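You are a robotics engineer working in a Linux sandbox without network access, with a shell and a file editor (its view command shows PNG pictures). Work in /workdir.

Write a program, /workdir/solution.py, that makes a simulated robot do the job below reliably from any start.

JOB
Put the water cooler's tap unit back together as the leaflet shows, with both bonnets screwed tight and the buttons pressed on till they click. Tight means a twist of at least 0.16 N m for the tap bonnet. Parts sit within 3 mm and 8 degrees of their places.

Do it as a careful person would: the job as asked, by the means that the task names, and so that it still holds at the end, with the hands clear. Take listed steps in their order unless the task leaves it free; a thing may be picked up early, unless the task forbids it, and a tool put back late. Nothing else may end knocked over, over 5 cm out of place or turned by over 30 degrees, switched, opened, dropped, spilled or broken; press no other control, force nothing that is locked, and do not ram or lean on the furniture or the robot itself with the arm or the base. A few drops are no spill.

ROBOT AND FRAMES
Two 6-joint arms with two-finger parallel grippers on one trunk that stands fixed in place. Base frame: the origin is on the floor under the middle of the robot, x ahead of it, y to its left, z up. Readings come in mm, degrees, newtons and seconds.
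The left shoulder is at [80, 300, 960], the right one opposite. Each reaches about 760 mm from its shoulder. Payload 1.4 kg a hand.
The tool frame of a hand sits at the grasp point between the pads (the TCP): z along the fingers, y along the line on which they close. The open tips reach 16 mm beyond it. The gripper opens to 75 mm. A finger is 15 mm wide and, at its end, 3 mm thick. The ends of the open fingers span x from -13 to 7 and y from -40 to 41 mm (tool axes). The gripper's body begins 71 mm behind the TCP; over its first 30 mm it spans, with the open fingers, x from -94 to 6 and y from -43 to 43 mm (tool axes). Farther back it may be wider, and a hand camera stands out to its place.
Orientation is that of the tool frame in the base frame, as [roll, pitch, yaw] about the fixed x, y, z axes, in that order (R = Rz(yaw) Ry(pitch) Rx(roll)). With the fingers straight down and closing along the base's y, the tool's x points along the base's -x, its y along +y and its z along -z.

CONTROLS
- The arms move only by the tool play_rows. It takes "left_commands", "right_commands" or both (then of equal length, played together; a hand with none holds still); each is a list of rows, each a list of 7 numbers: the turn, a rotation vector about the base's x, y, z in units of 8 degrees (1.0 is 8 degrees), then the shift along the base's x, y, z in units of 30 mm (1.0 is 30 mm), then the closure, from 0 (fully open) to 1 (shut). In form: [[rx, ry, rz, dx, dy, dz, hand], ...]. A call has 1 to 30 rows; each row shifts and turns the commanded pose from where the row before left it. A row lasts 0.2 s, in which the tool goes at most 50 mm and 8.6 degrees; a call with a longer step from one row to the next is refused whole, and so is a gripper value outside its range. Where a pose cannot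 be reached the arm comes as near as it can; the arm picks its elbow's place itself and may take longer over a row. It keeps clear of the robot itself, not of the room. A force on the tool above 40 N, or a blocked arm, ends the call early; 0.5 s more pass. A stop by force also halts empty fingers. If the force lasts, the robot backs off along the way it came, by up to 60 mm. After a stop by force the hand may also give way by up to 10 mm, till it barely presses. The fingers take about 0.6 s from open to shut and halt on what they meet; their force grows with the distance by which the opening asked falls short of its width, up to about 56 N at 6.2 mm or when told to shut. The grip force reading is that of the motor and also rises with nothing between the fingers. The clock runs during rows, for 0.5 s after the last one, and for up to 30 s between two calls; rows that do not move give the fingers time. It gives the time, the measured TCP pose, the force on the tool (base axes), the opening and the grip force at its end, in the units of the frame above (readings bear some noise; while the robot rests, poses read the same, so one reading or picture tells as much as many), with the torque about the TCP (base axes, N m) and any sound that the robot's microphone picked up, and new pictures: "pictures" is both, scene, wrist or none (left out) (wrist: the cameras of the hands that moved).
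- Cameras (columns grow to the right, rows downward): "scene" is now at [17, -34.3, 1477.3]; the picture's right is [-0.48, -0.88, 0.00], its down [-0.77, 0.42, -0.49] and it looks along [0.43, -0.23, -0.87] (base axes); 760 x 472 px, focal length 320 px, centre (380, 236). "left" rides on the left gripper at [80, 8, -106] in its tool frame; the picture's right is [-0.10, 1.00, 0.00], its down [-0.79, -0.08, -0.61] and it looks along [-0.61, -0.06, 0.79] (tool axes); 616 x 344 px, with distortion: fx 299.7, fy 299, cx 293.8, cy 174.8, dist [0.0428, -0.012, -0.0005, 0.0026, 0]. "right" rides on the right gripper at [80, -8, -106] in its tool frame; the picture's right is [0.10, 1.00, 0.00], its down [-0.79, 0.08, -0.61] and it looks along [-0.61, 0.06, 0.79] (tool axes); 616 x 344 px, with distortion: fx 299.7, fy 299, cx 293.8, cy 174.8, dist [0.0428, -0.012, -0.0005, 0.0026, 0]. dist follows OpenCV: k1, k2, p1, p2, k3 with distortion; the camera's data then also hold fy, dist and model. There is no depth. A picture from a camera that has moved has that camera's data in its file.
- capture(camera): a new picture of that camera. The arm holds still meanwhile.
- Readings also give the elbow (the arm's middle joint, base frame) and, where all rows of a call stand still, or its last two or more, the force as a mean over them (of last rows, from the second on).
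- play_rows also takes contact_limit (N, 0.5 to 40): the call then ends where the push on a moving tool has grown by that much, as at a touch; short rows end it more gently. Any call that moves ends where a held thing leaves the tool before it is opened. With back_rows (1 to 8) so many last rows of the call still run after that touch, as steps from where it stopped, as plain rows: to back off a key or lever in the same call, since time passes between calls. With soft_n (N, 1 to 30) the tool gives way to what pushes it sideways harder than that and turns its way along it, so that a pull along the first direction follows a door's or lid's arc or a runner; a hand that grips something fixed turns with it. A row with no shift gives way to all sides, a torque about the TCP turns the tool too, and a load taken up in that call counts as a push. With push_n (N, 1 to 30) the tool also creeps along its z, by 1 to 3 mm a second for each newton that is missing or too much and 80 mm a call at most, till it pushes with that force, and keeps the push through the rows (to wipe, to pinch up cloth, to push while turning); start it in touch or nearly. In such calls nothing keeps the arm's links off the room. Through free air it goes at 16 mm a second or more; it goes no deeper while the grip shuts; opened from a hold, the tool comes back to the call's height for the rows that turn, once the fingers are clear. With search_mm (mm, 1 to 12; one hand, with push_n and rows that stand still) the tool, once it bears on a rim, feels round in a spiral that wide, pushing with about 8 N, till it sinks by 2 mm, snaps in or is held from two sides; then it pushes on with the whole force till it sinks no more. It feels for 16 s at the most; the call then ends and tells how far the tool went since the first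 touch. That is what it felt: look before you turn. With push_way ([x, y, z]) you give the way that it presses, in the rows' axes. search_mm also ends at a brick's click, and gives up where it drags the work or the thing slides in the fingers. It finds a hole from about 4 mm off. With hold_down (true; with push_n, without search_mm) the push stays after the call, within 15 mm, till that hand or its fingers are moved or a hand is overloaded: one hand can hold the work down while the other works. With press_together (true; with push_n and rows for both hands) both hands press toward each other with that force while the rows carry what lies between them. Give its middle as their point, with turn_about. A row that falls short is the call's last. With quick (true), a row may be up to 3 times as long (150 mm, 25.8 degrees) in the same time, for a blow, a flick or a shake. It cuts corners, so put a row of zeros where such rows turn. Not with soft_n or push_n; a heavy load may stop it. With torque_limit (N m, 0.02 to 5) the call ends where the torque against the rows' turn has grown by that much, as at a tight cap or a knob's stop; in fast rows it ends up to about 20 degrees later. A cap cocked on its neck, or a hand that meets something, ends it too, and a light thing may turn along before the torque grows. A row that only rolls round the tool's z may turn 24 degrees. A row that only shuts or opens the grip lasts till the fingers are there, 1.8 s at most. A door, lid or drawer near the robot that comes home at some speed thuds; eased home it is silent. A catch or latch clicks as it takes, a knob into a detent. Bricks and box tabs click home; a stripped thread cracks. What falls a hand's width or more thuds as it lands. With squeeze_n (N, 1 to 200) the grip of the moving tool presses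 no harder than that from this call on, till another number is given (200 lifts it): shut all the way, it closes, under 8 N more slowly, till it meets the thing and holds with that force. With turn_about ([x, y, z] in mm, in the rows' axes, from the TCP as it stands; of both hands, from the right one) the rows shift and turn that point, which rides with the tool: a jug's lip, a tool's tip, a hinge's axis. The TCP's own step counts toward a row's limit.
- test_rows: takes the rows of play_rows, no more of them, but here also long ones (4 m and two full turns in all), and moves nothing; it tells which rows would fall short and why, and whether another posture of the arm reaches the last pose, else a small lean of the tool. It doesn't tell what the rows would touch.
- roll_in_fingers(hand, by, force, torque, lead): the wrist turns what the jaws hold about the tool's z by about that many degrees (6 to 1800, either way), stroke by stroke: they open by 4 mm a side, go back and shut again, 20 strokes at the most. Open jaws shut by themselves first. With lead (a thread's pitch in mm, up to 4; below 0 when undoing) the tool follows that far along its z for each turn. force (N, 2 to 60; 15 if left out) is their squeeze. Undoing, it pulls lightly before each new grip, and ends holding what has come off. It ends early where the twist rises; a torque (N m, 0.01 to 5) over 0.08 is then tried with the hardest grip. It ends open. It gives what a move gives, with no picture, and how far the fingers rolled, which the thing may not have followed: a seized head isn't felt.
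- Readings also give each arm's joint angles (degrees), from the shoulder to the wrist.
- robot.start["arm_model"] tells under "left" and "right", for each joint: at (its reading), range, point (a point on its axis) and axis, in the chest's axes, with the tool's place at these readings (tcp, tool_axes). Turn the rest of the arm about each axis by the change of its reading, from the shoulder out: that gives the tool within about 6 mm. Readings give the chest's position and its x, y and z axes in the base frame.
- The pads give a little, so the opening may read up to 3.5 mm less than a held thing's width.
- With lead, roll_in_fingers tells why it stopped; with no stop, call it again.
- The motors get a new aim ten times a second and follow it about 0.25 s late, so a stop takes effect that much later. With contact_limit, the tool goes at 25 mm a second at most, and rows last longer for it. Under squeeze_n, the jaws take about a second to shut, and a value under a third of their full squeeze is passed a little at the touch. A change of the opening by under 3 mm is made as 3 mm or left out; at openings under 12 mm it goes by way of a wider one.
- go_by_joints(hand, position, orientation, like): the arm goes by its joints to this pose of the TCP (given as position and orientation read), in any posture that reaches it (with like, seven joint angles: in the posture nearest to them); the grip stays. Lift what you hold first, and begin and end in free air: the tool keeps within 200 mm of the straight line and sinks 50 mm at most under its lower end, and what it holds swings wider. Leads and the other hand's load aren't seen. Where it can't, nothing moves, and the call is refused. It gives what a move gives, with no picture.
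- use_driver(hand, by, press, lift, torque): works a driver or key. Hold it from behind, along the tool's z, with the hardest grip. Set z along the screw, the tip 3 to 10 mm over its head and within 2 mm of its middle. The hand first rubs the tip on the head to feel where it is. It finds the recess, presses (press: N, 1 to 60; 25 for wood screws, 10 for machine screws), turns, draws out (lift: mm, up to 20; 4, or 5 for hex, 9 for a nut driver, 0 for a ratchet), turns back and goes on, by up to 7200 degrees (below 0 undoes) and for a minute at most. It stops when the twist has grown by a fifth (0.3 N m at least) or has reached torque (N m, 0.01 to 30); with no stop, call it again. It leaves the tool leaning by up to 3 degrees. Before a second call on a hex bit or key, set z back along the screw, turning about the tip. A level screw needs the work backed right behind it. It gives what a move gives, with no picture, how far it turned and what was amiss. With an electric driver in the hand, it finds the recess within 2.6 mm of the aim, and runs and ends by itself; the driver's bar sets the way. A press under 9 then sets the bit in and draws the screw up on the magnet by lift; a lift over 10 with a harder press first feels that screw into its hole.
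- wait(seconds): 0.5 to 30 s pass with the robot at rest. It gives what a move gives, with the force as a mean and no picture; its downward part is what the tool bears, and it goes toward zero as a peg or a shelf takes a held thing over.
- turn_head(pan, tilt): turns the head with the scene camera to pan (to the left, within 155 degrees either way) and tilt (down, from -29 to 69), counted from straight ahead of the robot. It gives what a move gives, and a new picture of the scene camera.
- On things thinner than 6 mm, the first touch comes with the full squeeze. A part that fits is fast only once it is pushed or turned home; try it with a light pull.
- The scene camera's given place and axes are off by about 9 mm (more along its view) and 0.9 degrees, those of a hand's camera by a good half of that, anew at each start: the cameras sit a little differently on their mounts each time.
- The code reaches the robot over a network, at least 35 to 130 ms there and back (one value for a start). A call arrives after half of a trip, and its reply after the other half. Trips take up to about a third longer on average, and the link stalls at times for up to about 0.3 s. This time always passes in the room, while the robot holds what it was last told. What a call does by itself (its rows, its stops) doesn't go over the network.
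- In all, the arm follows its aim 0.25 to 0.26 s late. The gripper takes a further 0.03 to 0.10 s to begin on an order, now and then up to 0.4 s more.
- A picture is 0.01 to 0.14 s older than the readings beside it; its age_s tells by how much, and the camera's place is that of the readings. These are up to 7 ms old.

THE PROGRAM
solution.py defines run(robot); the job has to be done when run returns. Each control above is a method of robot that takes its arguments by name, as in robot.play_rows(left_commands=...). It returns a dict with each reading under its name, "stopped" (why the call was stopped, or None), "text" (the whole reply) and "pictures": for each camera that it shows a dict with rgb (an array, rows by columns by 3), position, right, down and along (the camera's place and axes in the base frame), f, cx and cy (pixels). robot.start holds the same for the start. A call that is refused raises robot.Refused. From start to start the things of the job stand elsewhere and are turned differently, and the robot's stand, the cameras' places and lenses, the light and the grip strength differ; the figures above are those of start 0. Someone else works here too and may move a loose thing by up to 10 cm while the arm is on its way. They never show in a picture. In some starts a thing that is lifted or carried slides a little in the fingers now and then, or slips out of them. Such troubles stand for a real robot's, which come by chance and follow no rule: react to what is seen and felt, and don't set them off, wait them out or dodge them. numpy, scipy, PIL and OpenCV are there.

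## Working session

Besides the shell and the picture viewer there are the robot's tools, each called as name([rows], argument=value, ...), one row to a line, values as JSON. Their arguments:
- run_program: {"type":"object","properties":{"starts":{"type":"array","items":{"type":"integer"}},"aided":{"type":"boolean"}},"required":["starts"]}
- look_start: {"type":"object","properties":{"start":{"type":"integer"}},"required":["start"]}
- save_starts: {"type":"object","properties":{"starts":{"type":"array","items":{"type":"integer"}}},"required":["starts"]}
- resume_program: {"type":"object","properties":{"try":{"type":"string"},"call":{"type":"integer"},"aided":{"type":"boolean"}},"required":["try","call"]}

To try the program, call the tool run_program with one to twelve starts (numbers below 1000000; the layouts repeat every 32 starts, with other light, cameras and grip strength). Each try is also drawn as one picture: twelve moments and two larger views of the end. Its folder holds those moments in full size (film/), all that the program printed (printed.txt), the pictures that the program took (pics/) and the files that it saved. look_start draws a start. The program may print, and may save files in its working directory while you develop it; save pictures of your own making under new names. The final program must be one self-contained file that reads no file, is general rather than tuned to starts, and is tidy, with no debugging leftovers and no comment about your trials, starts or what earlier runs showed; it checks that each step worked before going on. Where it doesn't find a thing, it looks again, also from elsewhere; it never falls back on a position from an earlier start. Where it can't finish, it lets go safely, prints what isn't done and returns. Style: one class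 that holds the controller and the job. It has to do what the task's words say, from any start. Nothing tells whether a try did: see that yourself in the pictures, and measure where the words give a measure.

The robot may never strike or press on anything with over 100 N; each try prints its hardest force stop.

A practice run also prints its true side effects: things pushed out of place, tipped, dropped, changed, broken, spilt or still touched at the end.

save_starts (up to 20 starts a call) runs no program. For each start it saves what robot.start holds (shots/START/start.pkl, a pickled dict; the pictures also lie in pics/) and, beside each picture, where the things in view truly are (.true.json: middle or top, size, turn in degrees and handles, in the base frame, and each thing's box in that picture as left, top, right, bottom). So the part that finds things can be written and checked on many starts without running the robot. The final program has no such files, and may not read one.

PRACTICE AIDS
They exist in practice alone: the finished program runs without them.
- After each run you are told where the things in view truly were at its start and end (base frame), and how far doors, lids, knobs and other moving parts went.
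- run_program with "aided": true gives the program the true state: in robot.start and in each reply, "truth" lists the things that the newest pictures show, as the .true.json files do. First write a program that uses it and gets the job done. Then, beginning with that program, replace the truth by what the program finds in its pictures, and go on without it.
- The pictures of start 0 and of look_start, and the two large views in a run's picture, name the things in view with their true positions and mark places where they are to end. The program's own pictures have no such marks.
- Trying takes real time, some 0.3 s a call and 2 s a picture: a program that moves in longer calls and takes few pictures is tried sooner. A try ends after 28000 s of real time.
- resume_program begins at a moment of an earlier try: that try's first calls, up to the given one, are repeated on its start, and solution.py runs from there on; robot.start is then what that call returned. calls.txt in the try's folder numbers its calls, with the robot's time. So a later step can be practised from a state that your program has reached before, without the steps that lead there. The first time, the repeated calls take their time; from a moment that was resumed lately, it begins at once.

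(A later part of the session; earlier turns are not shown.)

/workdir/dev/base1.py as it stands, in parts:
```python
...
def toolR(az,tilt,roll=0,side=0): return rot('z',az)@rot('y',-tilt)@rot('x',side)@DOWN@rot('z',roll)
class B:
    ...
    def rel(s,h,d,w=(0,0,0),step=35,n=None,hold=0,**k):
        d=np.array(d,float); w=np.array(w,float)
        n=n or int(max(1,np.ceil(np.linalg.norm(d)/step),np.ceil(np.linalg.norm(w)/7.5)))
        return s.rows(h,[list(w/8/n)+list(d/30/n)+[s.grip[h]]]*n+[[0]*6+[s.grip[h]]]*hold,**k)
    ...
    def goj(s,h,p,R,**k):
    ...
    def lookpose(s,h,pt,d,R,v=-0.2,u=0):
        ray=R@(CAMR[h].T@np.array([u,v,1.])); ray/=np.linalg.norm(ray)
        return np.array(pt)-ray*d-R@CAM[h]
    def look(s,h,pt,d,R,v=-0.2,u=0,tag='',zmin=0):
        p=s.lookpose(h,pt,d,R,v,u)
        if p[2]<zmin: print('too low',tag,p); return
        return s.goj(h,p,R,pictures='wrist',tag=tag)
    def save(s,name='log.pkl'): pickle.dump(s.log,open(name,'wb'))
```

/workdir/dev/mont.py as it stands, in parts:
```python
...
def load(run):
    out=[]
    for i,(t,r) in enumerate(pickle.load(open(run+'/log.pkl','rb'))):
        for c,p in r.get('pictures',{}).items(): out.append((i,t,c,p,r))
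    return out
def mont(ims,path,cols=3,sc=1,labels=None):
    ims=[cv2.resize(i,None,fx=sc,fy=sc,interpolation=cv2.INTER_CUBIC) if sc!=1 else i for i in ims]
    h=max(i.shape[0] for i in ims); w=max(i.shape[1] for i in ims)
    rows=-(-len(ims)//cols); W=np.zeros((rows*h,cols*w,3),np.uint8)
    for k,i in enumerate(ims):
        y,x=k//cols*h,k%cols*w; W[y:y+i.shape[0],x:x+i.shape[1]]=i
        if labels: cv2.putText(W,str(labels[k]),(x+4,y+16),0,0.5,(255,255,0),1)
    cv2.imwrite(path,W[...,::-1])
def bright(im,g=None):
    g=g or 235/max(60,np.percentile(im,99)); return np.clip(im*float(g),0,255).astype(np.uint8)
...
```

View /tmp/a.png

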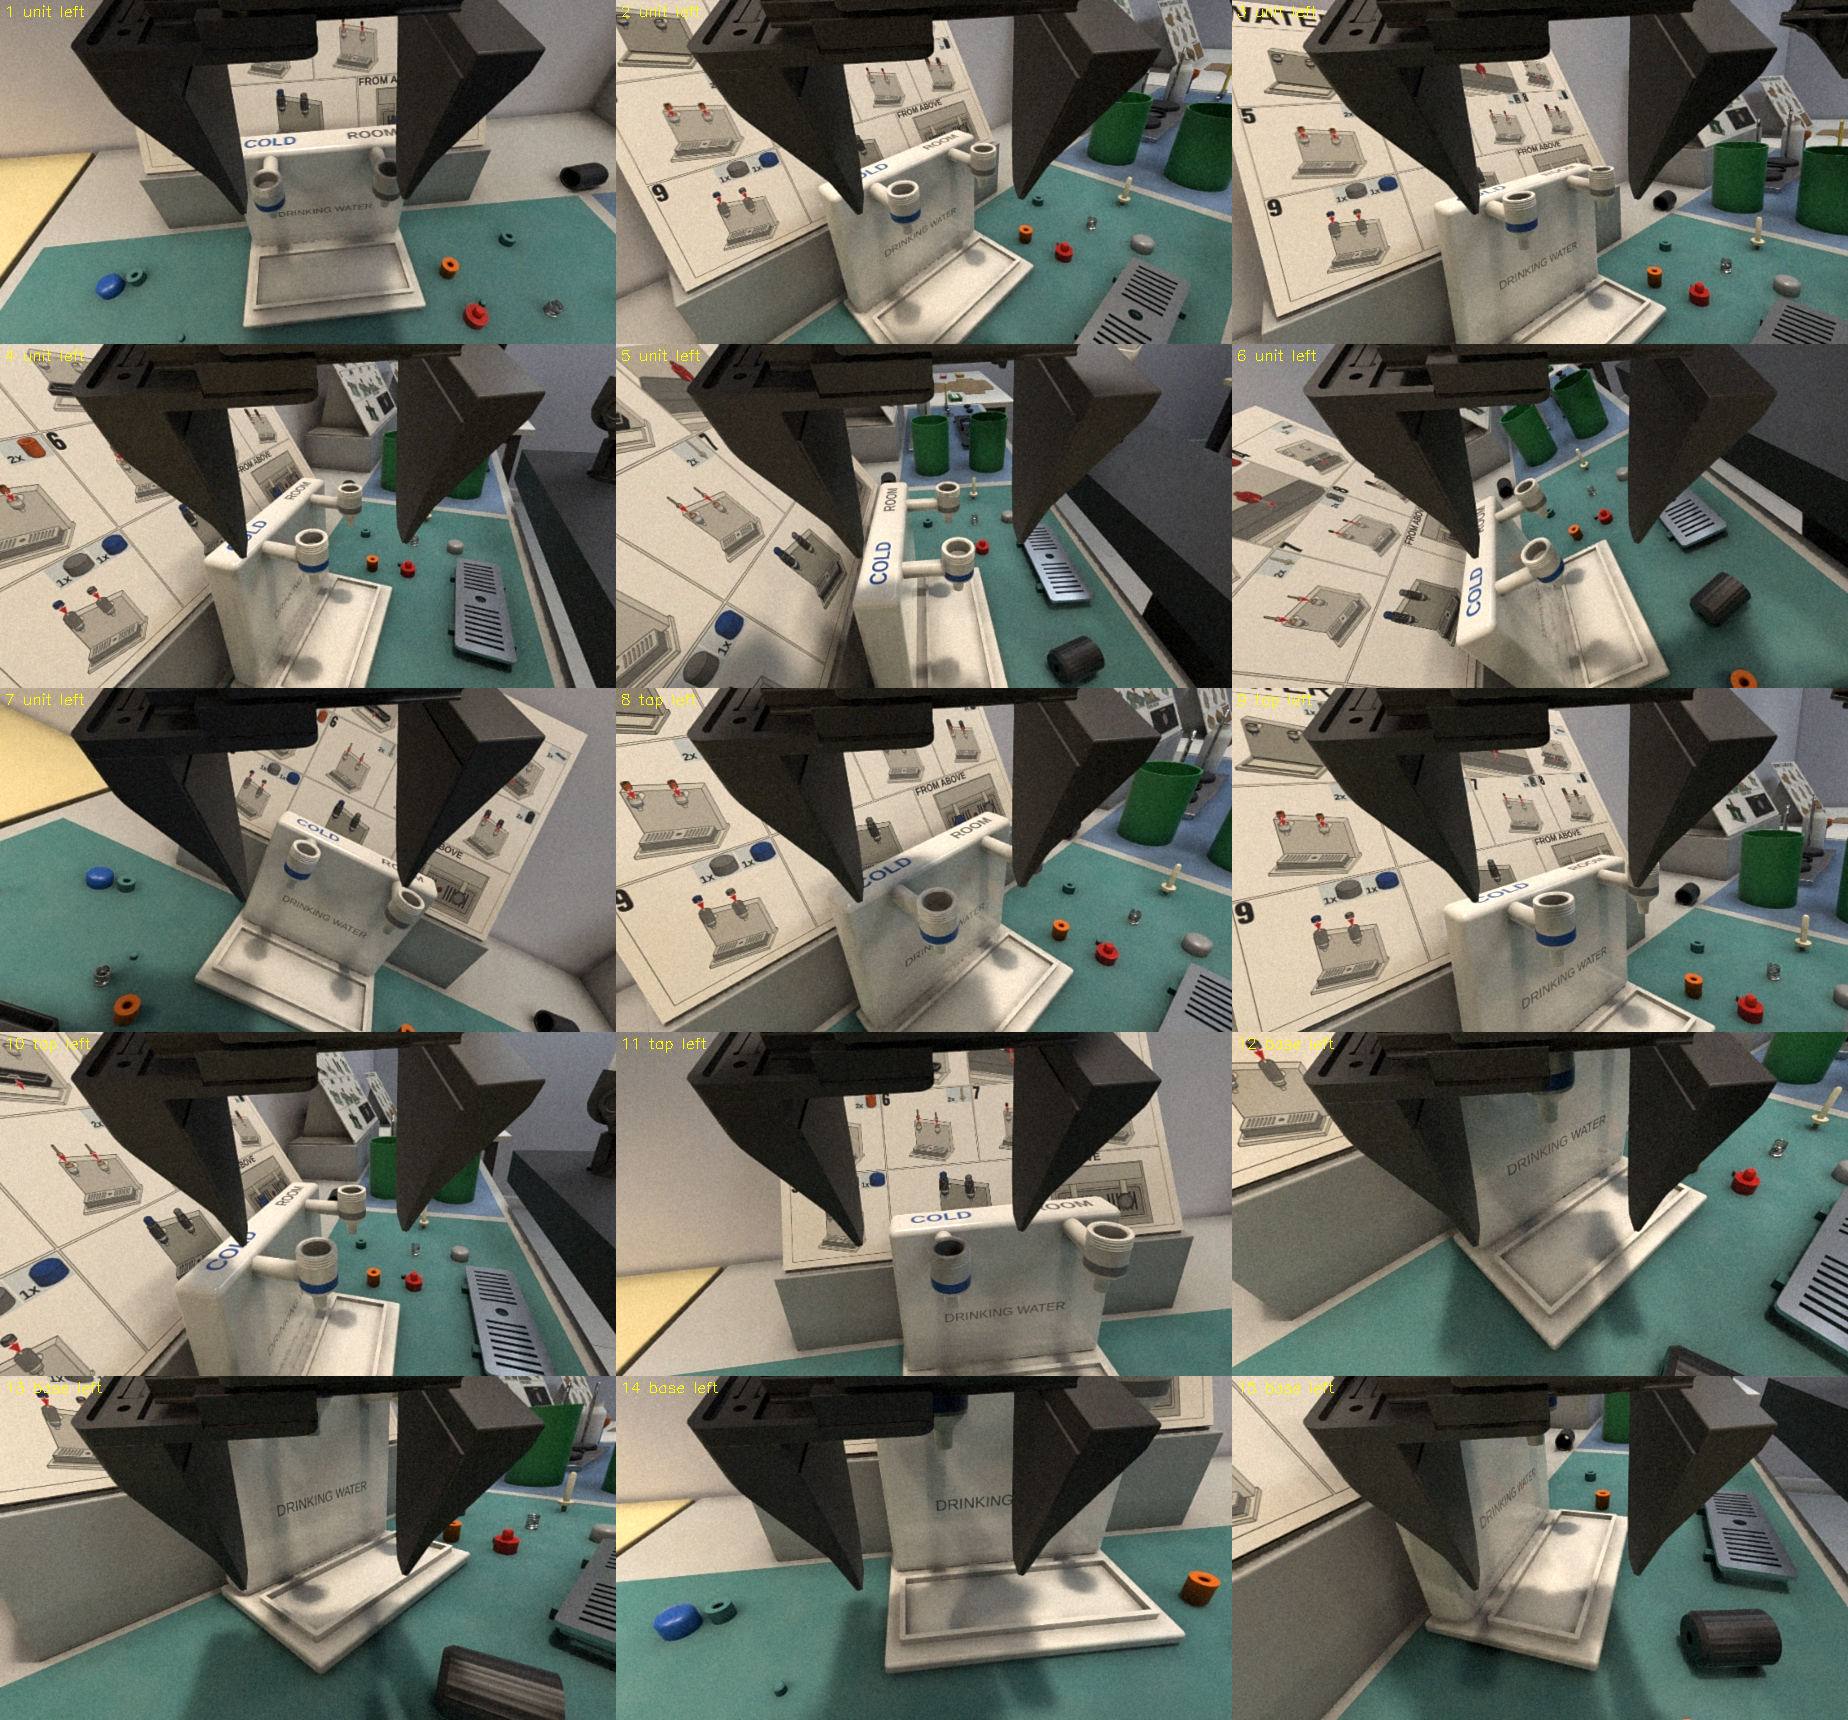

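```bash
cd /workdir && cat dev/kin.py dev/base1.py > solution.py; cat >> solution.py <<'E'
def run(robot):
    b=B(robot); b.quiet=True
    for h,sg in (('left',1),('right',-1)):
        b.goj(h,[250,sg*420,1000],toolR(0,10))
    P={'left':[('bluebtn',[412,292,748]),('plunger',[340,359,766]),('spring',[313,201,748]),('seal',[294,161,751]),('bonnet',[270,88,757]),('pan',[231,274,752])],
       'right':[('float',[331,-118,752]),('greybtn',[265,-206,748]),('plunger',[318,-293,766]),('bonnet',[507,-367,757]),('grille',[235,-75,755])]}
    for h,sg in (('left',1),('right',-1)):
        for n,p in P[h]:
            az=b.az(h,p); big=n in('pan','grille')
            for a,t,r,d in [(az,-20,0,190),(az,0,0,170),(az,30,0,175),(az+50,10,0,170),(az-50,10,0,170)]:
                R=toolR(a,t,r); pp=b.lookpose(h,p,d+(40 if big else 0),R,v=-0.25)
                pp[2]=max(pp[2],822 if n=='plunger' else 800)
                if n in('float','bonnet') and t==30 and h=='left': continue
                b.goj(h,pp,R,pictures='wrist',tag=n)
        b.goj(h,[250,sg*300,900],toolR(0,10))
    # look at the other gripper
    b.goj('right',[300,-60,900],toolR(0,0))
    for a,t in((-90,50),(-60,50),(-90,35)):
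        b.look('left',[330,-60,950],330,toolR(a,t),v=-0.2,tag='gripper')
    b.goj('right',[280,-60,900],toolR(90,0))
    b.look('left',[280,-60,950],330,toolR(-90,50),v=-0.2,tag='gripper')
    b.goj('right',[300,-60,900],toolR(0,0))
    b.grip['right']=1; b.rel('right',[0,0,0],n=5,pictures='wrist',tag='closed')
    b.look('left',[330,-60,950],330,toolR(-90,50),v=-0.2,tag='gripper')
    b.save()
E
```

```text
(no output)
```

run_program(starts=[13], aided=true)

```text
start 13: the program ran to its end; ended at 208 s after 66 calls; force stops 0; side effects: none; picture: runs/006_start13/film.png
truly, at the start (base frame, mm): tap seal middle [294.0, 161.0, 751.0], turned 107.0 degrees; tap plunger middle [340.0, 359.0, 766.0], turned -88.0 degrees; tap spring middle [313.0, 201.0, 748.0], turned 58.0 degrees; tap seal middle [384.0, -110.0, 751.0], turned -95.0 degrees; tap plunger middle [318.0, -293.0, 766.0], turned 20.0 degrees; tap spring middle [331.0, -203.0, 748.0], turned -22.0 degrees; drip pan middle [231.0, 274.0, 752.0], turned -85.0 degrees; drip float middle [331.0, -118.0, 752.0], turned 54.0 degrees; drip grille middle [235.0, -75.0, 755.0], turned -90.0 degrees; tap bonnet middle [270.0, 88.0, 757.0], turned -161.0 degrees; blue tap button middle [412.0, 292.0, 748.0], turned -41.0 degrees; tap bonnet middle [507.0, -367.0, 757.0], turned 96.0 degrees; grey tap button middle [265.0, -206.0, 748.0], turned -19.0 degrees; cooler tap unit middle [410.0, 30.0, 829.0], turned -90.0 degrees; tap unit leaflet middle [594.0, 30.0, 973.0], turned -90.0 degrees
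truly, at the end (base frame, mm): tap seal middle [267.0, 196.0, 751.0], turned 176.0 degrees; tap plunger middle [340.0, 359.0, 766.0], turned -88.0 degrees; tap seal middle [384.0, -110.0, 751.0], turned -95.0 degrees; tap plunger middle [318.0, -293.0, 766.0], turned 20.0 degrees; tap spring middle [331.0, -203.0, 748.0], turned -22.0 degrees; drip pan middle [225.0, 285.0, 752.0], turned -87.0 degrees; drip float middle [331.0, -118.0, 752.0], turned 54.0 degrees; drip grille middle [225.0, -65.0, 747.0], turned -16.0 degrees; tap bonnet middle [204.0, 182.0, 757.0], turned -88.0 degrees; blue tap button middle [412.0, 292.0, 748.0], turned -41.0 degrees; tap bonnet middle [507.0, -367.0, 757.0], turned 96.0 degrees; grey tap button middle [265.0, -206.0, 748.0], turned -19.0 degrees; cooler tap unit middle [266.0, 115.0, 829.0], turned -156.0 degrees; tap unit leaflet middle [547.0, 419.0, 928.0], turned -89.0 degrees; cup tube middle [258.0, -465.0, 805.0], turned -90.0 degrees; cup tube middle [402.0, -465.0, 805.0], turned -90.0 degrees
   !! None ["left hand out of reach, approached as far as the arm can: row 9 (row 9: the arm would meet the robot's body; short by 4.0 mm and 2.0 degrees)"]
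   !! None ["left hand out of reach, approached as far as the arm can: row 2 (row 2: the arm would meet the robot's body; short by 7.0 mm and 2.0 degrees)"]
   !! None ["right hand out of reach, approached as far as the arm can: row 8 (row 8: the arm would meet the robot's body; short by 4.0 mm and 4.0 degrees)"]
unreachable right bonnet [ 533.67 -370.37  819.51] [ -8.46 144.65  65.   541.88  89.97   0.06] 667.5147878275602
   !! None ['right hand out of reach, approached as far as the arm can: row 18 (row 18: joint 4 at its end (1 is at the shoulder); short by 6.0 mm and 1.0 degrees)']
   !! None ["right hand out of reach, approached as far as the arm can: row 8 (row 8: the arm would meet the robot's body; short by 6.0 mm and 3.0 degrees)"]
   !! None ['left hand out of reach, approached as far as the arm can: row 5 (row 5: joint 4 at its end (1 is at the shoulder); short by 3.0 mm and 1.0 degrees)']
   !! None ['right hand out of reach, approached as far as the arm can: row 4 (row 4: the arm would meet the other arm; short by 3.0 mm and 6.0 degrees)']
```

View /workdir/runs/006_start13/film.png

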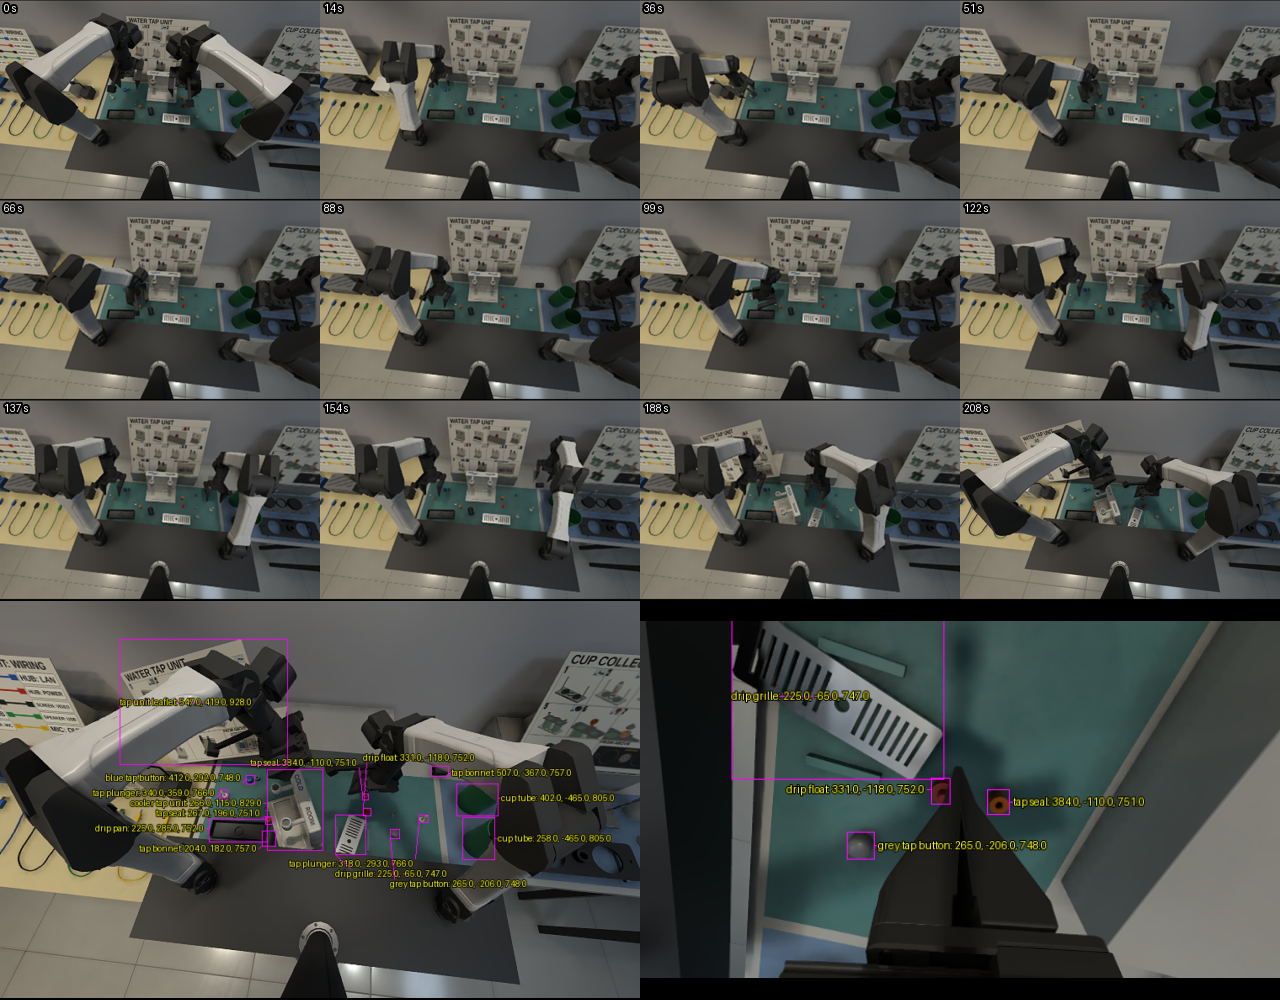

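```bash
cd /workdir && python3 - <<'E'
import sys; sys.path.insert(0,'dev')
from mont import *
L=load('runs/006_start13')
for k,(i,t,c,p,r) in enumerate(L):
    tr={th['name']:(th['centre'],th.get('yaw')) for th in r['truth'] } if isinstance(r['truth'],list) else r['truth']
    print(k,t,c,r[c+'_position'],r[c+'_force'],tr.get('cooler tap unit'),tr.get('tap unit leaflet'))
E
```

```text
0 bluebtn left [437.2, 299.7, 826.3] [-0.9, 2.9, 5.0] ([410.0, 30.0, 829.0], -90.0) None
1 bluebtn left [424.8, 293.1, 796.5] [0.9, 0.8, 0.6] ([410.0, 30.0, 829.0], -90.0) None
2 bluebtn left [392.4, 292.4, 797.7] [-0.5, 0.4, -0.2] ([410.0, 30.0, 829.0], -90.0) None
3 bluebtn left [413.7, 292.2, 801.8] [-1.5, 0.1, 0.7] ([410.0, 30.0, 829.0], -90.0) None
4 bluebtn left [413.2, 291.2, 799.8] [0.0, 0.1, -0.5] ([410.0, 30.0, 829.0], -90.0) None
5 plunger left [367.0, 362.7, 829.9] [-1.4, 0.1, -0.1] None None
6 plunger left [350.6, 359.4, 819.5] [0.6, 0.0, 0.7] None None
7 plunger left [321.6, 354.1, 820.9] [-0.2, 0.3, 0.2] None None
8 plunger left [341.7, 358.9, 822.6] [-0.6, -1.6, -0.6] None None
9 plunger left [340.5, 358.0, 821.9] [-0.3, 0.2, -0.9] None None
10 spring left [337.1, 192.7, 811.8] [-1.2, 1.1, 0.5] ([410.0, 30.0, 829.0], -90.0) None
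11 spring left [322.6, 196.6, 799.0] [0.8, 0.1, -0.7] ([410.0, 30.0, 829.0], -90.0) None
12 spring left [298.1, 205.5, 798.5] [0.3, 0.4, -0.6] ([410.0, 30.0, 829.0], -90.0) None
13 spring left [317.7, 198.4, 800.2] [-1.1, 0.3, -0.5] ([410.0, 30.0, 829.0], -90.0) None
14 spring left [315.5, 199.2, 797.4] [0.8, -1.2, 0.1] ([410.0, 30.0, 829.0], -90.0) None
15 seal left [323.8, 154.5, 830.3] [-4.0, 5.8, 4.3] ([423.0, 23.0, 834.0], -89.0) None
16 seal left [307.6, 153.5, 797.5] [0.8, 0.4, 0.3] ([412.0, 23.0, 829.0], -89.0) None
17 seal left [280.7, 168.7, 801.8] [0.1, 0.6, 0.0] ([412.0, 23.0, 829.0], -89.0) None
18 seal left [298.9, 158.7, 801.8] [-0.9, 0.5, -1.3] ([412.0, 23.0, 829.0], -89.0) None
19 seal left [297.3, 158.4, 799.4] [0.3, -1.8, -0.6] ([412.0, 23.0, 829.0], -89.0) None
20 bonnet left [298.3, 64.3, 828.8] [-2.6, 3.1, -4.6] ([412.0, 19.0, 832.0], -88.0) None
21 bonnet left [280.9, 78.4, 803.4] [0.7, -1.2, -0.3] ([410.0, 21.0, 829.0], -88.0) None
22 bonnet left [274.6, 84.9, 805.1] [0.5, -0.4, -0.2] ([410.0, 21.0, 829.0], -88.0) None
23 bonnet left [271.9, 85.9, 805.7] [0.1, -0.1, -0.3] ([410.0, 21.0, 829.0], -88.0) None
24 pan left [258.0, 269.0, 853.7] [0.7, -0.2, -0.4] None None
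25 pan left [230.6, 273.5, 837.6] [0.3, -0.3, -0.2] None None
26 pan left [226.0, 274.1, 841.1] [0.2, -0.4, 0.7] None None
27 pan left [259.6, 254.3, 849.3] [-0.6, 0.1, 0.2] None None
28 pan left [264.9, 282.1, 848.4] [1.4, -0.1, 0.9] None None
29 float right [375.0, -168.7, 884.6] [1.9, -24.1, 24.9] ([410.0, 22.0, 829.0], -88.0) ([593.0, 22.0, 973.0], -89.0)
30 float right [339.3, -110.6, 798.5] [1.0, 1.0, -0.4] ([407.0, 37.0, 829.0], -89.0) ([593.0, 22.0, 973.0], -89.0)
31 float right [314.7, -126.8, 801.9] [1.1, 0.8, -0.5] ([407.0, 37.0, 829.0], -89.0) ([593.0, 22.0, 973.0], -89.0)
32 float right [330.6, -116.9, 803.5] [-0.8, -0.5, 0.7] ([407.0, 37.0, 829.0], -89.0) ([593.0, 22.0, 973.0], -89.0)
33 float right [333.5, -117.2, 804.2] [-0.5, -0.3, 0.7] ([407.0, 37.0, 829.0], -89.0) ([593.0, 22.0, 973.0], -89.0)
34 greybtn right [289.1, -193.8, 811.3] [0.0, 0.1, 0.2] ([407.0, 37.0, 829.0], -89.0) None
35 greybtn right [275.8, -200.0, 798.8] [0.6, 0.2, -0.3] ([407.0, 37.0, 829.0], -89.0) None
36 greybtn right [253.0, -209.4, 800.3] [-0.6, 0.0, -0.2] None None
37 greybtn right [268.8, -201.0, 800.2] [-0.5, 0.3, 0.8] None None
38 greybtn right [273.2, -201.7, 800.4] [0.8, -0.1, 0.2] ([407.0, 37.0, 829.0], -89.0) None
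39 plunger right [348.8, -287.5, 830.7] [-1.1, 0.3, 0.4] None None
40 plunger right [335.7, -287.7, 821.4] [-0.1, -0.3, 0.1] None None
41 plunger right [304.4, -289.0, 822.4] [1.6, -0.2, 0.7] None None
42 plunger right [323.2, -288.5, 823.8] [0.1, -0.3, 1.2] None None
43 plunger right [325.2, -289.6, 821.2] [0.4, -0.4, -0.9] None None
44 bonnet right [519.4, -360.5, 813.2] [-1.9, -0.3, 0.2] ([407.0, 37.0, 829.0], -89.0) None
45 bonnet right [487.9, -356.0, 808.7] [0.0, -0.5, -0.2] ([407.0, 37.0, 829.0], -89.0) None
46 bonnet right [507.8, -359.2, 815.5] [-0.6, 0.9, 0.3] ([407.0, 37.0, 829.0], -89.0) None
47 bonnet right [508.3, -360.8, 805.0] [1.2, -0.3, 0.5] ([407.0, 37.0, 829.0], -89.0) None
48 grille right [254.4, -74.5, 877.0] [-0.1, -5.8, 0.2] ([266.0, 115.0, 829.0], -156.0) ([547.0, 419.0, 928.0], -89.0)
49 grille right [233.9, -75.0, 842.6] [0.6, 0.0, -1.1] ([266.0, 115.0, 829.0], -156.0) ([547.0, 419.0, 928.0], -89.0)
50 grille right [210.9, -100.4, 837.3] [-0.1, 0.8, 0.0] ([266.0, 115.0, 829.0], -156.0) ([547.0, 419.0, 928.0], -89.0)
51 grille right [246.3, -81.4, 847.5] [-0.2, -1.0, 0.2] ([266.0, 115.0, 829.0], -156.0) ([547.0, 419.0, 928.0], -89.0)
52 grille right [222.6, -61.9, 845.8] [1.2, 0.5, 0.8] ([266.0, 115.0, 829.0], -156.0) ([547.0, 419.0, 928.0], -89.0)
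53 gripper left [380.0, 123.6, 1027.8] [-0.4, 0.5, -1.2] ([266.0, 115.0, 829.0], -156.0) ([547.0, 419.0, 928.0], -89.0)
54 gripper left [287.1, 99.2, 1032.4] [0.7, 0.0, 0.8] ([266.0, 115.0, 829.0], -156.0) ([547.0, 419.0, 928.0], -89.0)
55 gripper left [322.0, 96.3, 1062.9] [-1.8, 1.0, -0.4] ([266.0, 115.0, 829.0], -156.0) ([547.0, 419.0, 928.0], -89.0)
56 gripper left [272.4, 120.9, 1015.0] [0.4, 0.3, 0.4] ([266.0, 115.0, 829.0], -156.0) ([547.0, 419.0, 928.0], -89.0)
57 closed right [319.4, -48.5, 905.6] [-0.3, -0.2, -0.3] ([266.0, 115.0, 829.0], -156.0) ([547.0, 419.0, 928.0], -89.0)
58 gripper left [321.7, 121.2, 1014.5] [-0.5, -0.1, -1.4] ([266.0, 115.0, 829.0], -156.0) ([547.0, 419.0, 928.0], -89.0)
```

```bash
cd /workdir && python3 - <<'E'
import sys; sys.path.insert(0,'dev')
from mont import *
L=load('runs/006_start13')
ims=[];lab=[]
for k in [0,1,2,3,5,6,7,8,10,11,12,13,15,16,17,18,20,21,22,23,30,31,32,33,34,35,36,37,40,41,44,45]:
    i,t,c,p,r=L[k]
    key={'bluebtn':'blue tap button','greybtn':'grey tap button','float':'drip float'}.get(t,'tap '+t)
    c_=[th for th in r['truth'] if th['name']==key]
    c_.sort(key=lambda th:np.linalg.norm(np.array(th['centre'])-r[c+'_position']))
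    im=p['rgb']
    if c_ and 'box' in c_[0]: b=c_[0]['box']; cx,cy=(b[0]+b[2])//2,(b[1]+b[3])//2
    else: cx,cy=294,100
    im=cv2.getRectSubPix(bright(im),(110,110),(float(cx),float(cy)))[::-1,::-1]
    ims.append(im); lab.append(f'{k} {t}')
mont(ims,'/tmp/a.png',8,2.2,lab)
mont([bright(L[k][3]['rgb'][::-1,::-1]) for k in (24,25,26,49,50,53,54,55,56,57,58,27)],'/tmp/b.png',3,1,(24,25,26,49,50,53,54,55,56,57,58,27))
E
```

```text
(no output)
```

View /tmp/a.png

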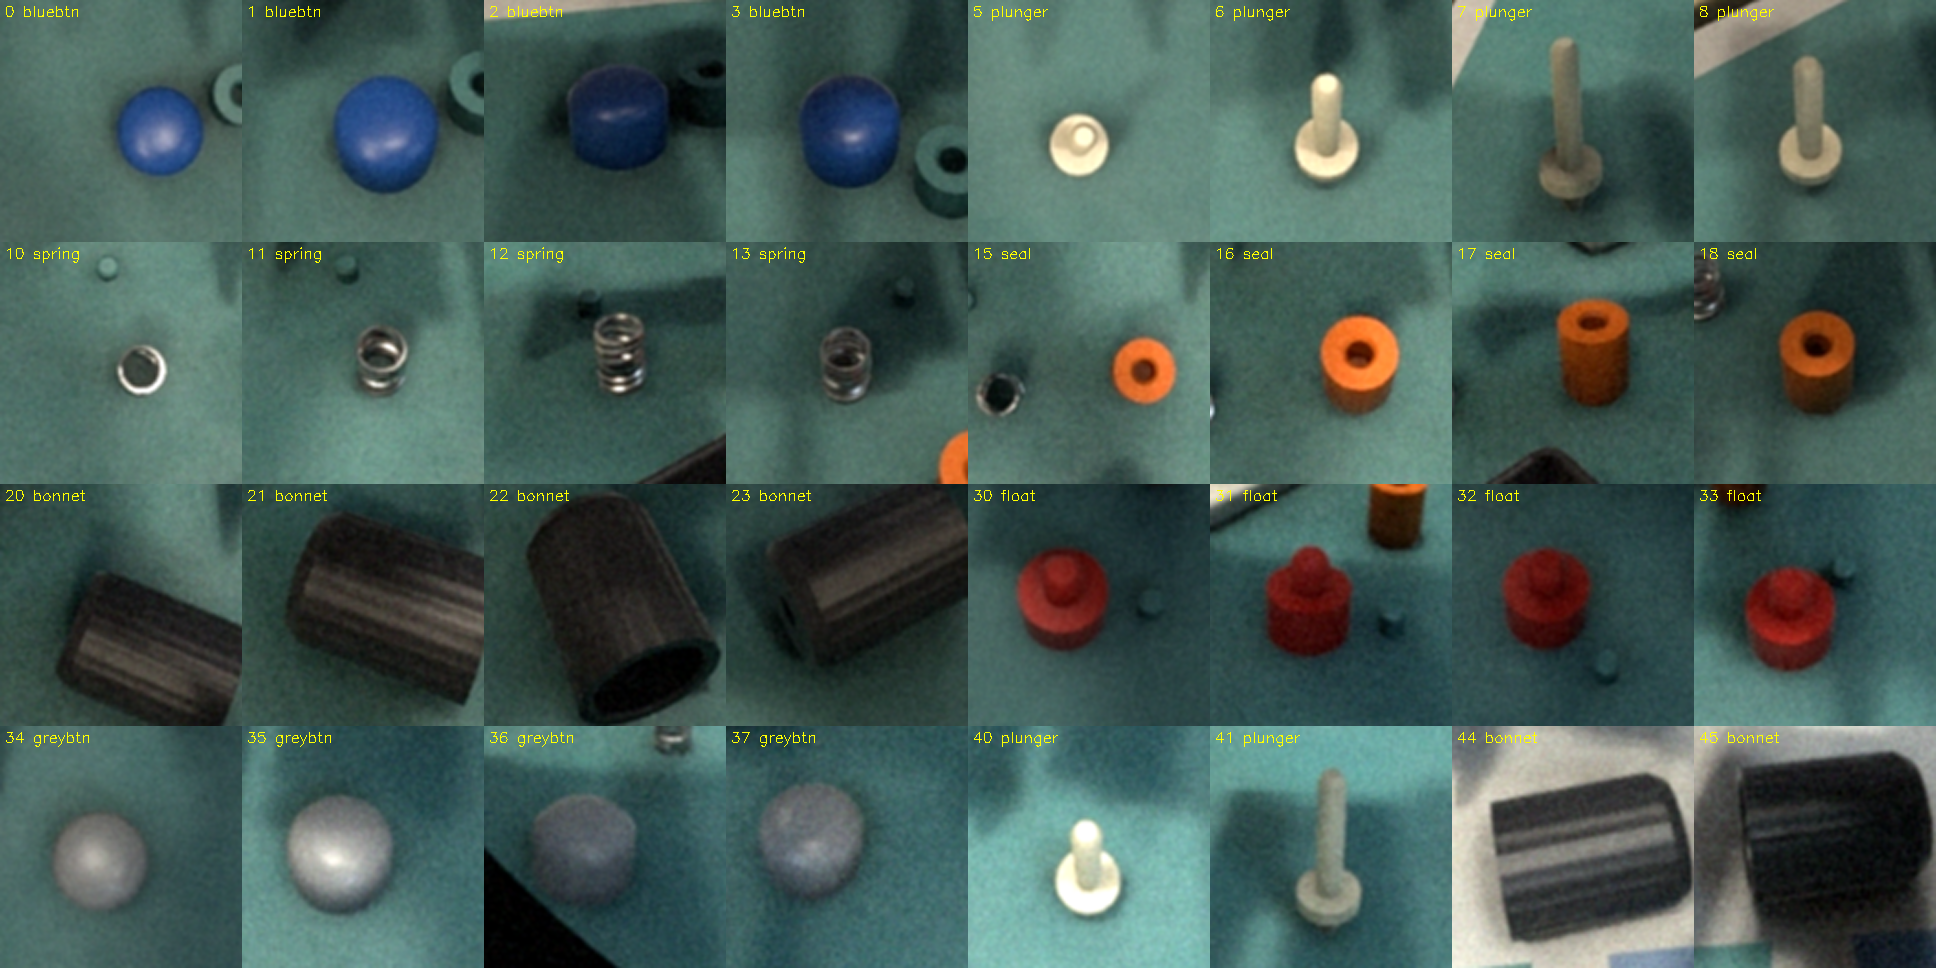

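View /tmp/b.png

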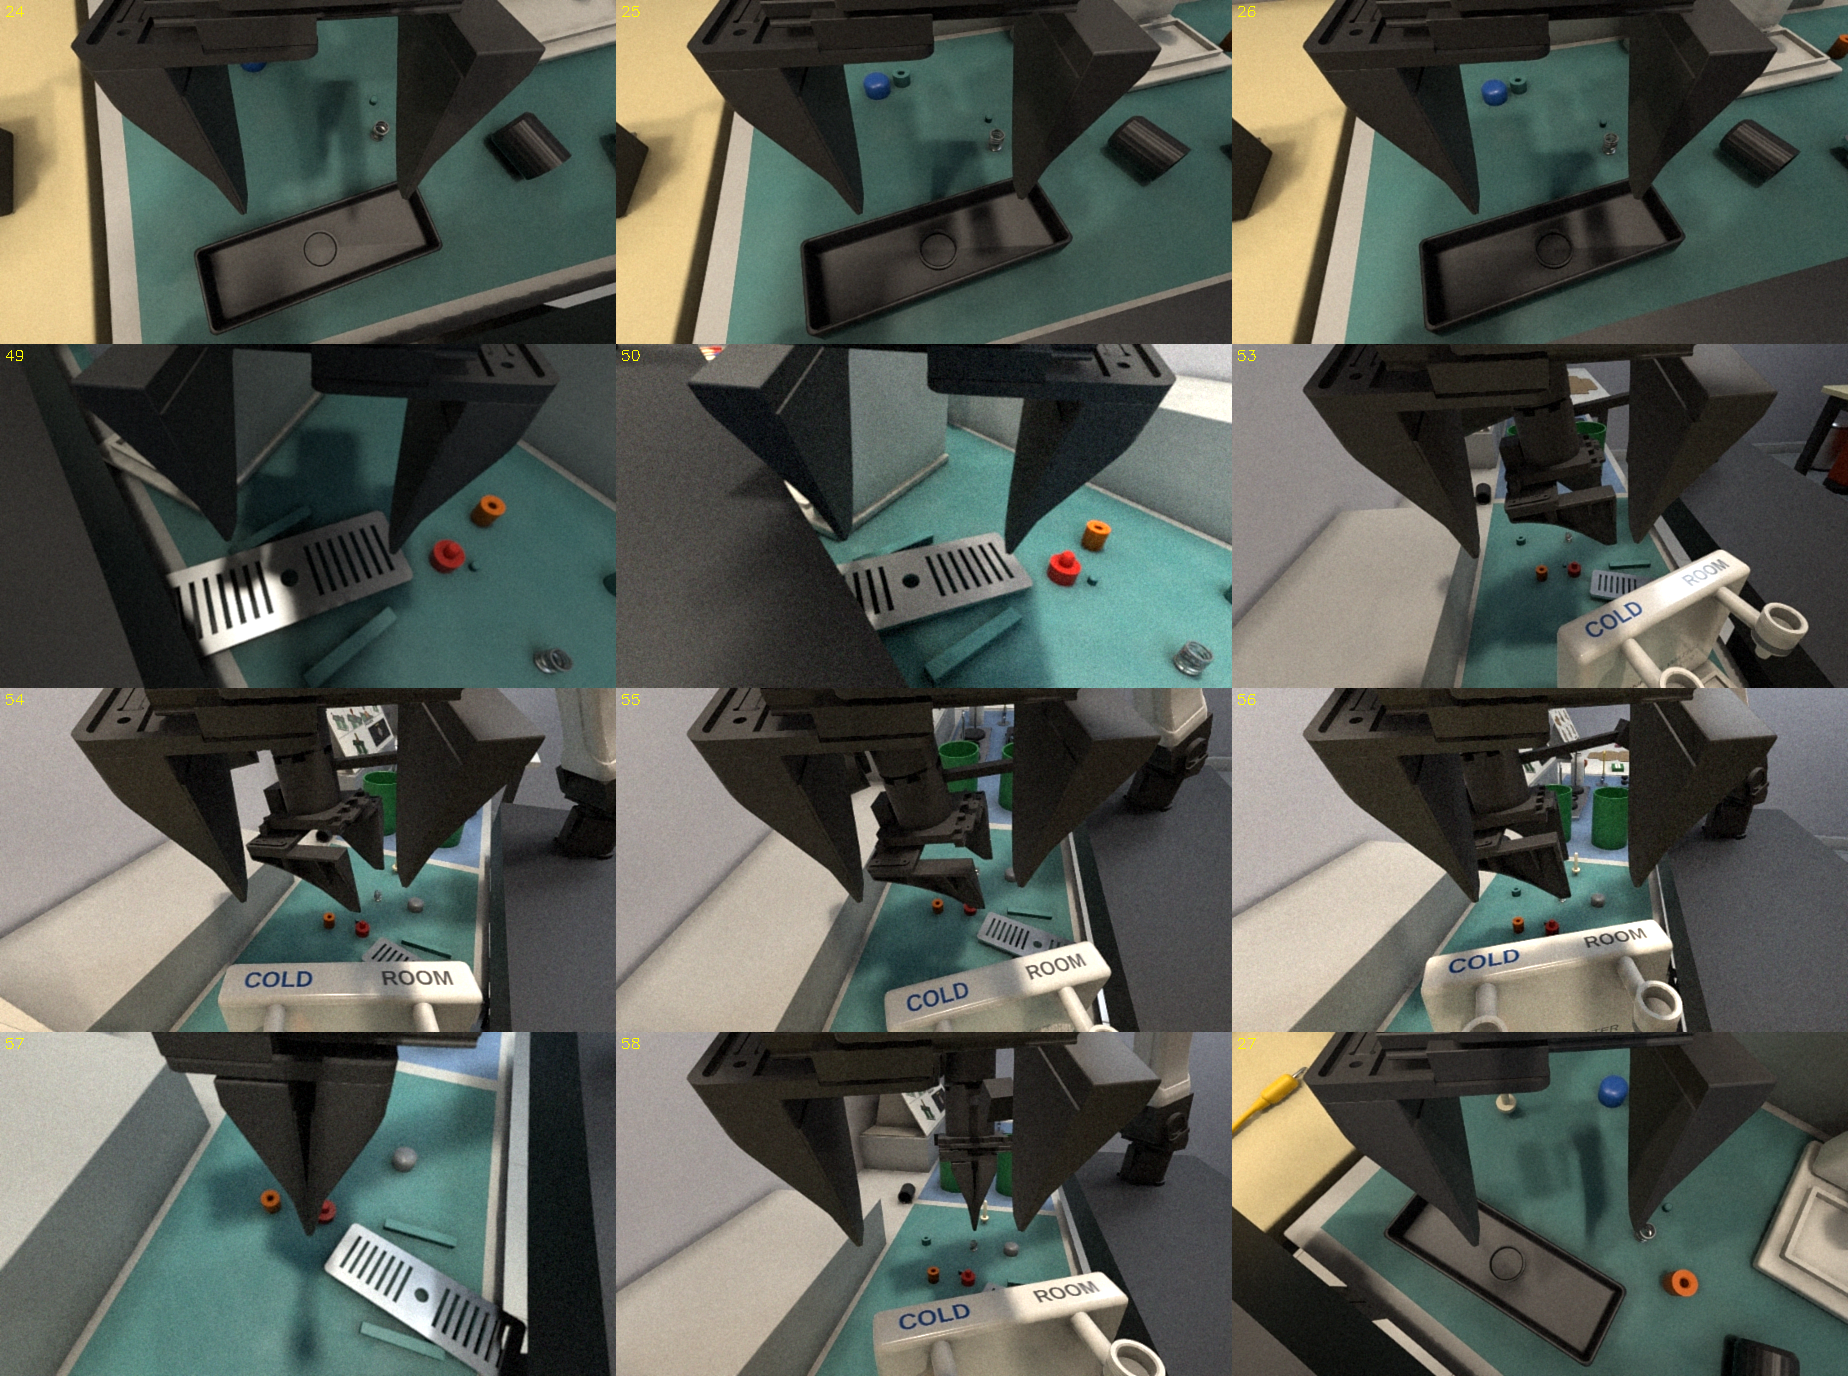

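```bash
cd /workdir
cat > dev/sfm.py <<'E'
import sys; sys.path.insert(0,'/workdir/dev')
from mont import *
from kin import *
from scipy.optimize import least_squares
from scipy.sparse import lil_matrix
def camRt(p):
    R=np.array([p['right'],p['down'],p['along']],float).T; u,_,v=np.linalg.svd(R); return u@v,np.array(p['position'],float)
def KD(p): return np.array([[p['f'],0,p['cx']],[0,p.get('fy',p['f']),p['cy']],[0,0,1.]]),np.array(p.get('dist',np.zeros(5)),float)
def und(p,uv):
    K,D=KD(p); return cv2.undistortPoints(np.array(uv,float).reshape(-1,1,2),K,D).reshape(-1,2)
def proj(p,X,Rt=None):
    R,t=Rt or camRt(p); K,D=KD(p); Xc=(np.array(X,float).reshape(-1,3)-t)@R
    return cv2.projectPoints(Xc,np.zeros(3),np.zeros(3),K,D)[0].reshape(-1,2)
E
cat > /tmp/t.py <<'E'
import sys; sys.path.insert(0,'/workdir/dev')
from sfm import *
L=load('runs/005_start13')
for k in (1,2,5,14,16,17):
    i,t,c,p,r=L[k]
    print(k,c)
    for th in r['truth']:
        if 'box' in th and th['name'].split()[0] in('tap','drip','blue','grey'):
            b=np.array(th['box']); print('  ',th['name'],b,((b[:2]+b[2:])/2-proj(p,th['centre'])[0]))
E
python3 /tmp/t.py
```

```text
1 left
2 left
5 left
14 left
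16 right
17 right
```

```bash
cd /workdir && cat > /tmp/t.py <<'E'
import sys; sys.path.insert(0,'/workdir/dev')
from sfm import *
L=load('runs/005_start13')
print(L[1][4]['truth'][:3], L[1][3].keys())
import json
for s in (0,1,5,13):
  st=pickle.load(open(f'shots/{s}/start.pkl','rb'))
  for c in('left','right','scene'):
    T=json.load(open(f'shots/{s}/pics/000_{c}.true.json'))['things']
    print(s,c,[np.round((np.array(th['box'][:2])+th['box'][2:])/2-proj(st['pictures'][c],th['centre'])[0],0).tolist() for th in T if th['size'][0]<30] if all('size' in th for th in T) else '')
E
python3 /tmp/t.py; ls runs/005_start13/pics | head
```

```text
[{'name': 'tap seal', 'centre': [294.0, 161.0, 751.0], 'size': [18.0, 18.0, 22.0], 'yaw': 107.0, 'tilt': 0, 'foot_top_z': [740.0, 762.0]}, {'name': 'tap plunger', 'centre': [340.0, 359.0, 766.0], 'size': [17.0, 17.0, 53.0], 'yaw': -88.0, 'tilt': 0, 'foot_top_z': [740.0, 793.0]}, {'name': 'tap spring', 'centre': [313.0, 201.0, 748.0], 'size': [13.0, 13.0, 17.0], 'yaw': 58.0, 'tilt': 0, 'foot_top_z': [740.0, 757.0]}] dict_keys(['position', 'right', 'down', 'along', 'f', 'cx', 'cy', 'fy', 'dist', 'model', 'age_s', 'rgb'])
0 left 
0 right 
0 scene 
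000_left.json
000_left.png
000_right.json
000_right.png
000_scene.json
000_scene.png
004_scene.json
004_scene.png
005_left.json
005_left.pngTraceback (most recent call last):
  File "/tmp/t.py", line 10, in <module>
    print(s,c,[np.round((np.array(th['box'][:2])+th['box'][2:])/2-proj(st['pictures'][c],th['centre'])[0],0).tolist() for th in T if th['size'][0]<30] if all('size' in th for th in T) else '')
                                  ~~^^^^^^^
KeyError: 'box'
```

```bash
cd /workdir && cat >> dev/sfm.py <<'E'
def gripmask(ims):
    m=np.max([cv2.GaussianBlur(i.astype(np.float32).mean(2),(0,0),1.5) for i in ims],0)
    return m
def feats(p,mask):
    g=cv2.cvtColor(bright(p['rgb']),cv2.COLOR_RGB2GRAY)
    g=cv2.resize(cv2.GaussianBlur(g,(0,0),0.6),None,fx=2,fy=2,interpolation=cv2.INTER_CUBIC)
    m=cv2.resize(mask,None,fx=2,fy=2,interpolation=cv2.INTER_NEAREST)
    k,d=cv2.SIFT_create(1500,contrastThreshold=0.03,enable_precise_upscale=True).detectAndCompute(g,m)
    uv=(np.array([a.pt for a in k])+.5)/2-.5
    d=np.sqrt(d/d.sum(1,keepdims=True))
    return uv,d
E
cat > /tmp/t.py <<'E'
import sys; sys.path.insert(0,'/workdir/dev')
from sfm import *
L=load('runs/005_start13')
ms=[]
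for h in('left','right'):
    ims=[l[3]['rgb'] for l in L if l[2]==h]
    m=np.percentile([cv2.GaussianBlur(bright(i).astype(np.float32).mean(2),(0,0),1.) for i in ims],90,axis=0)
    ms.append(np.repeat(m[...,None],3,2).astype(np.uint8)); np.save(f'/tmp/mask_{h}.npy',m)
k=[4,10,15,11]
ims=[]
for i in k:
    im=cv2.resize(bright(L[i][3]['rgb']),None,fx=1,fy=1); ims.append(im)
mont(ms,'/tmp/a.png',2)
def zoom(k,x0,y0,x1,y1,sc,L=L):
    im=bright(L[k][3]['rgb'])[::-1,::-1][y0:y1,x0:x1]
    im=cv2.resize(im,None,fx=sc,fy=sc,interpolation=cv2.INTER_CUBIC)
    return im
mont([zoom(10,160,130,420,344,3.6),zoom(15,150,40,410,310,3.2),zoom(5,220,120,420,344,3.6),zoom(14,260,120,580,320,3)],'/tmp/b.png',2)
E
python3 /tmp/t.py
```

```text
(no output)
```

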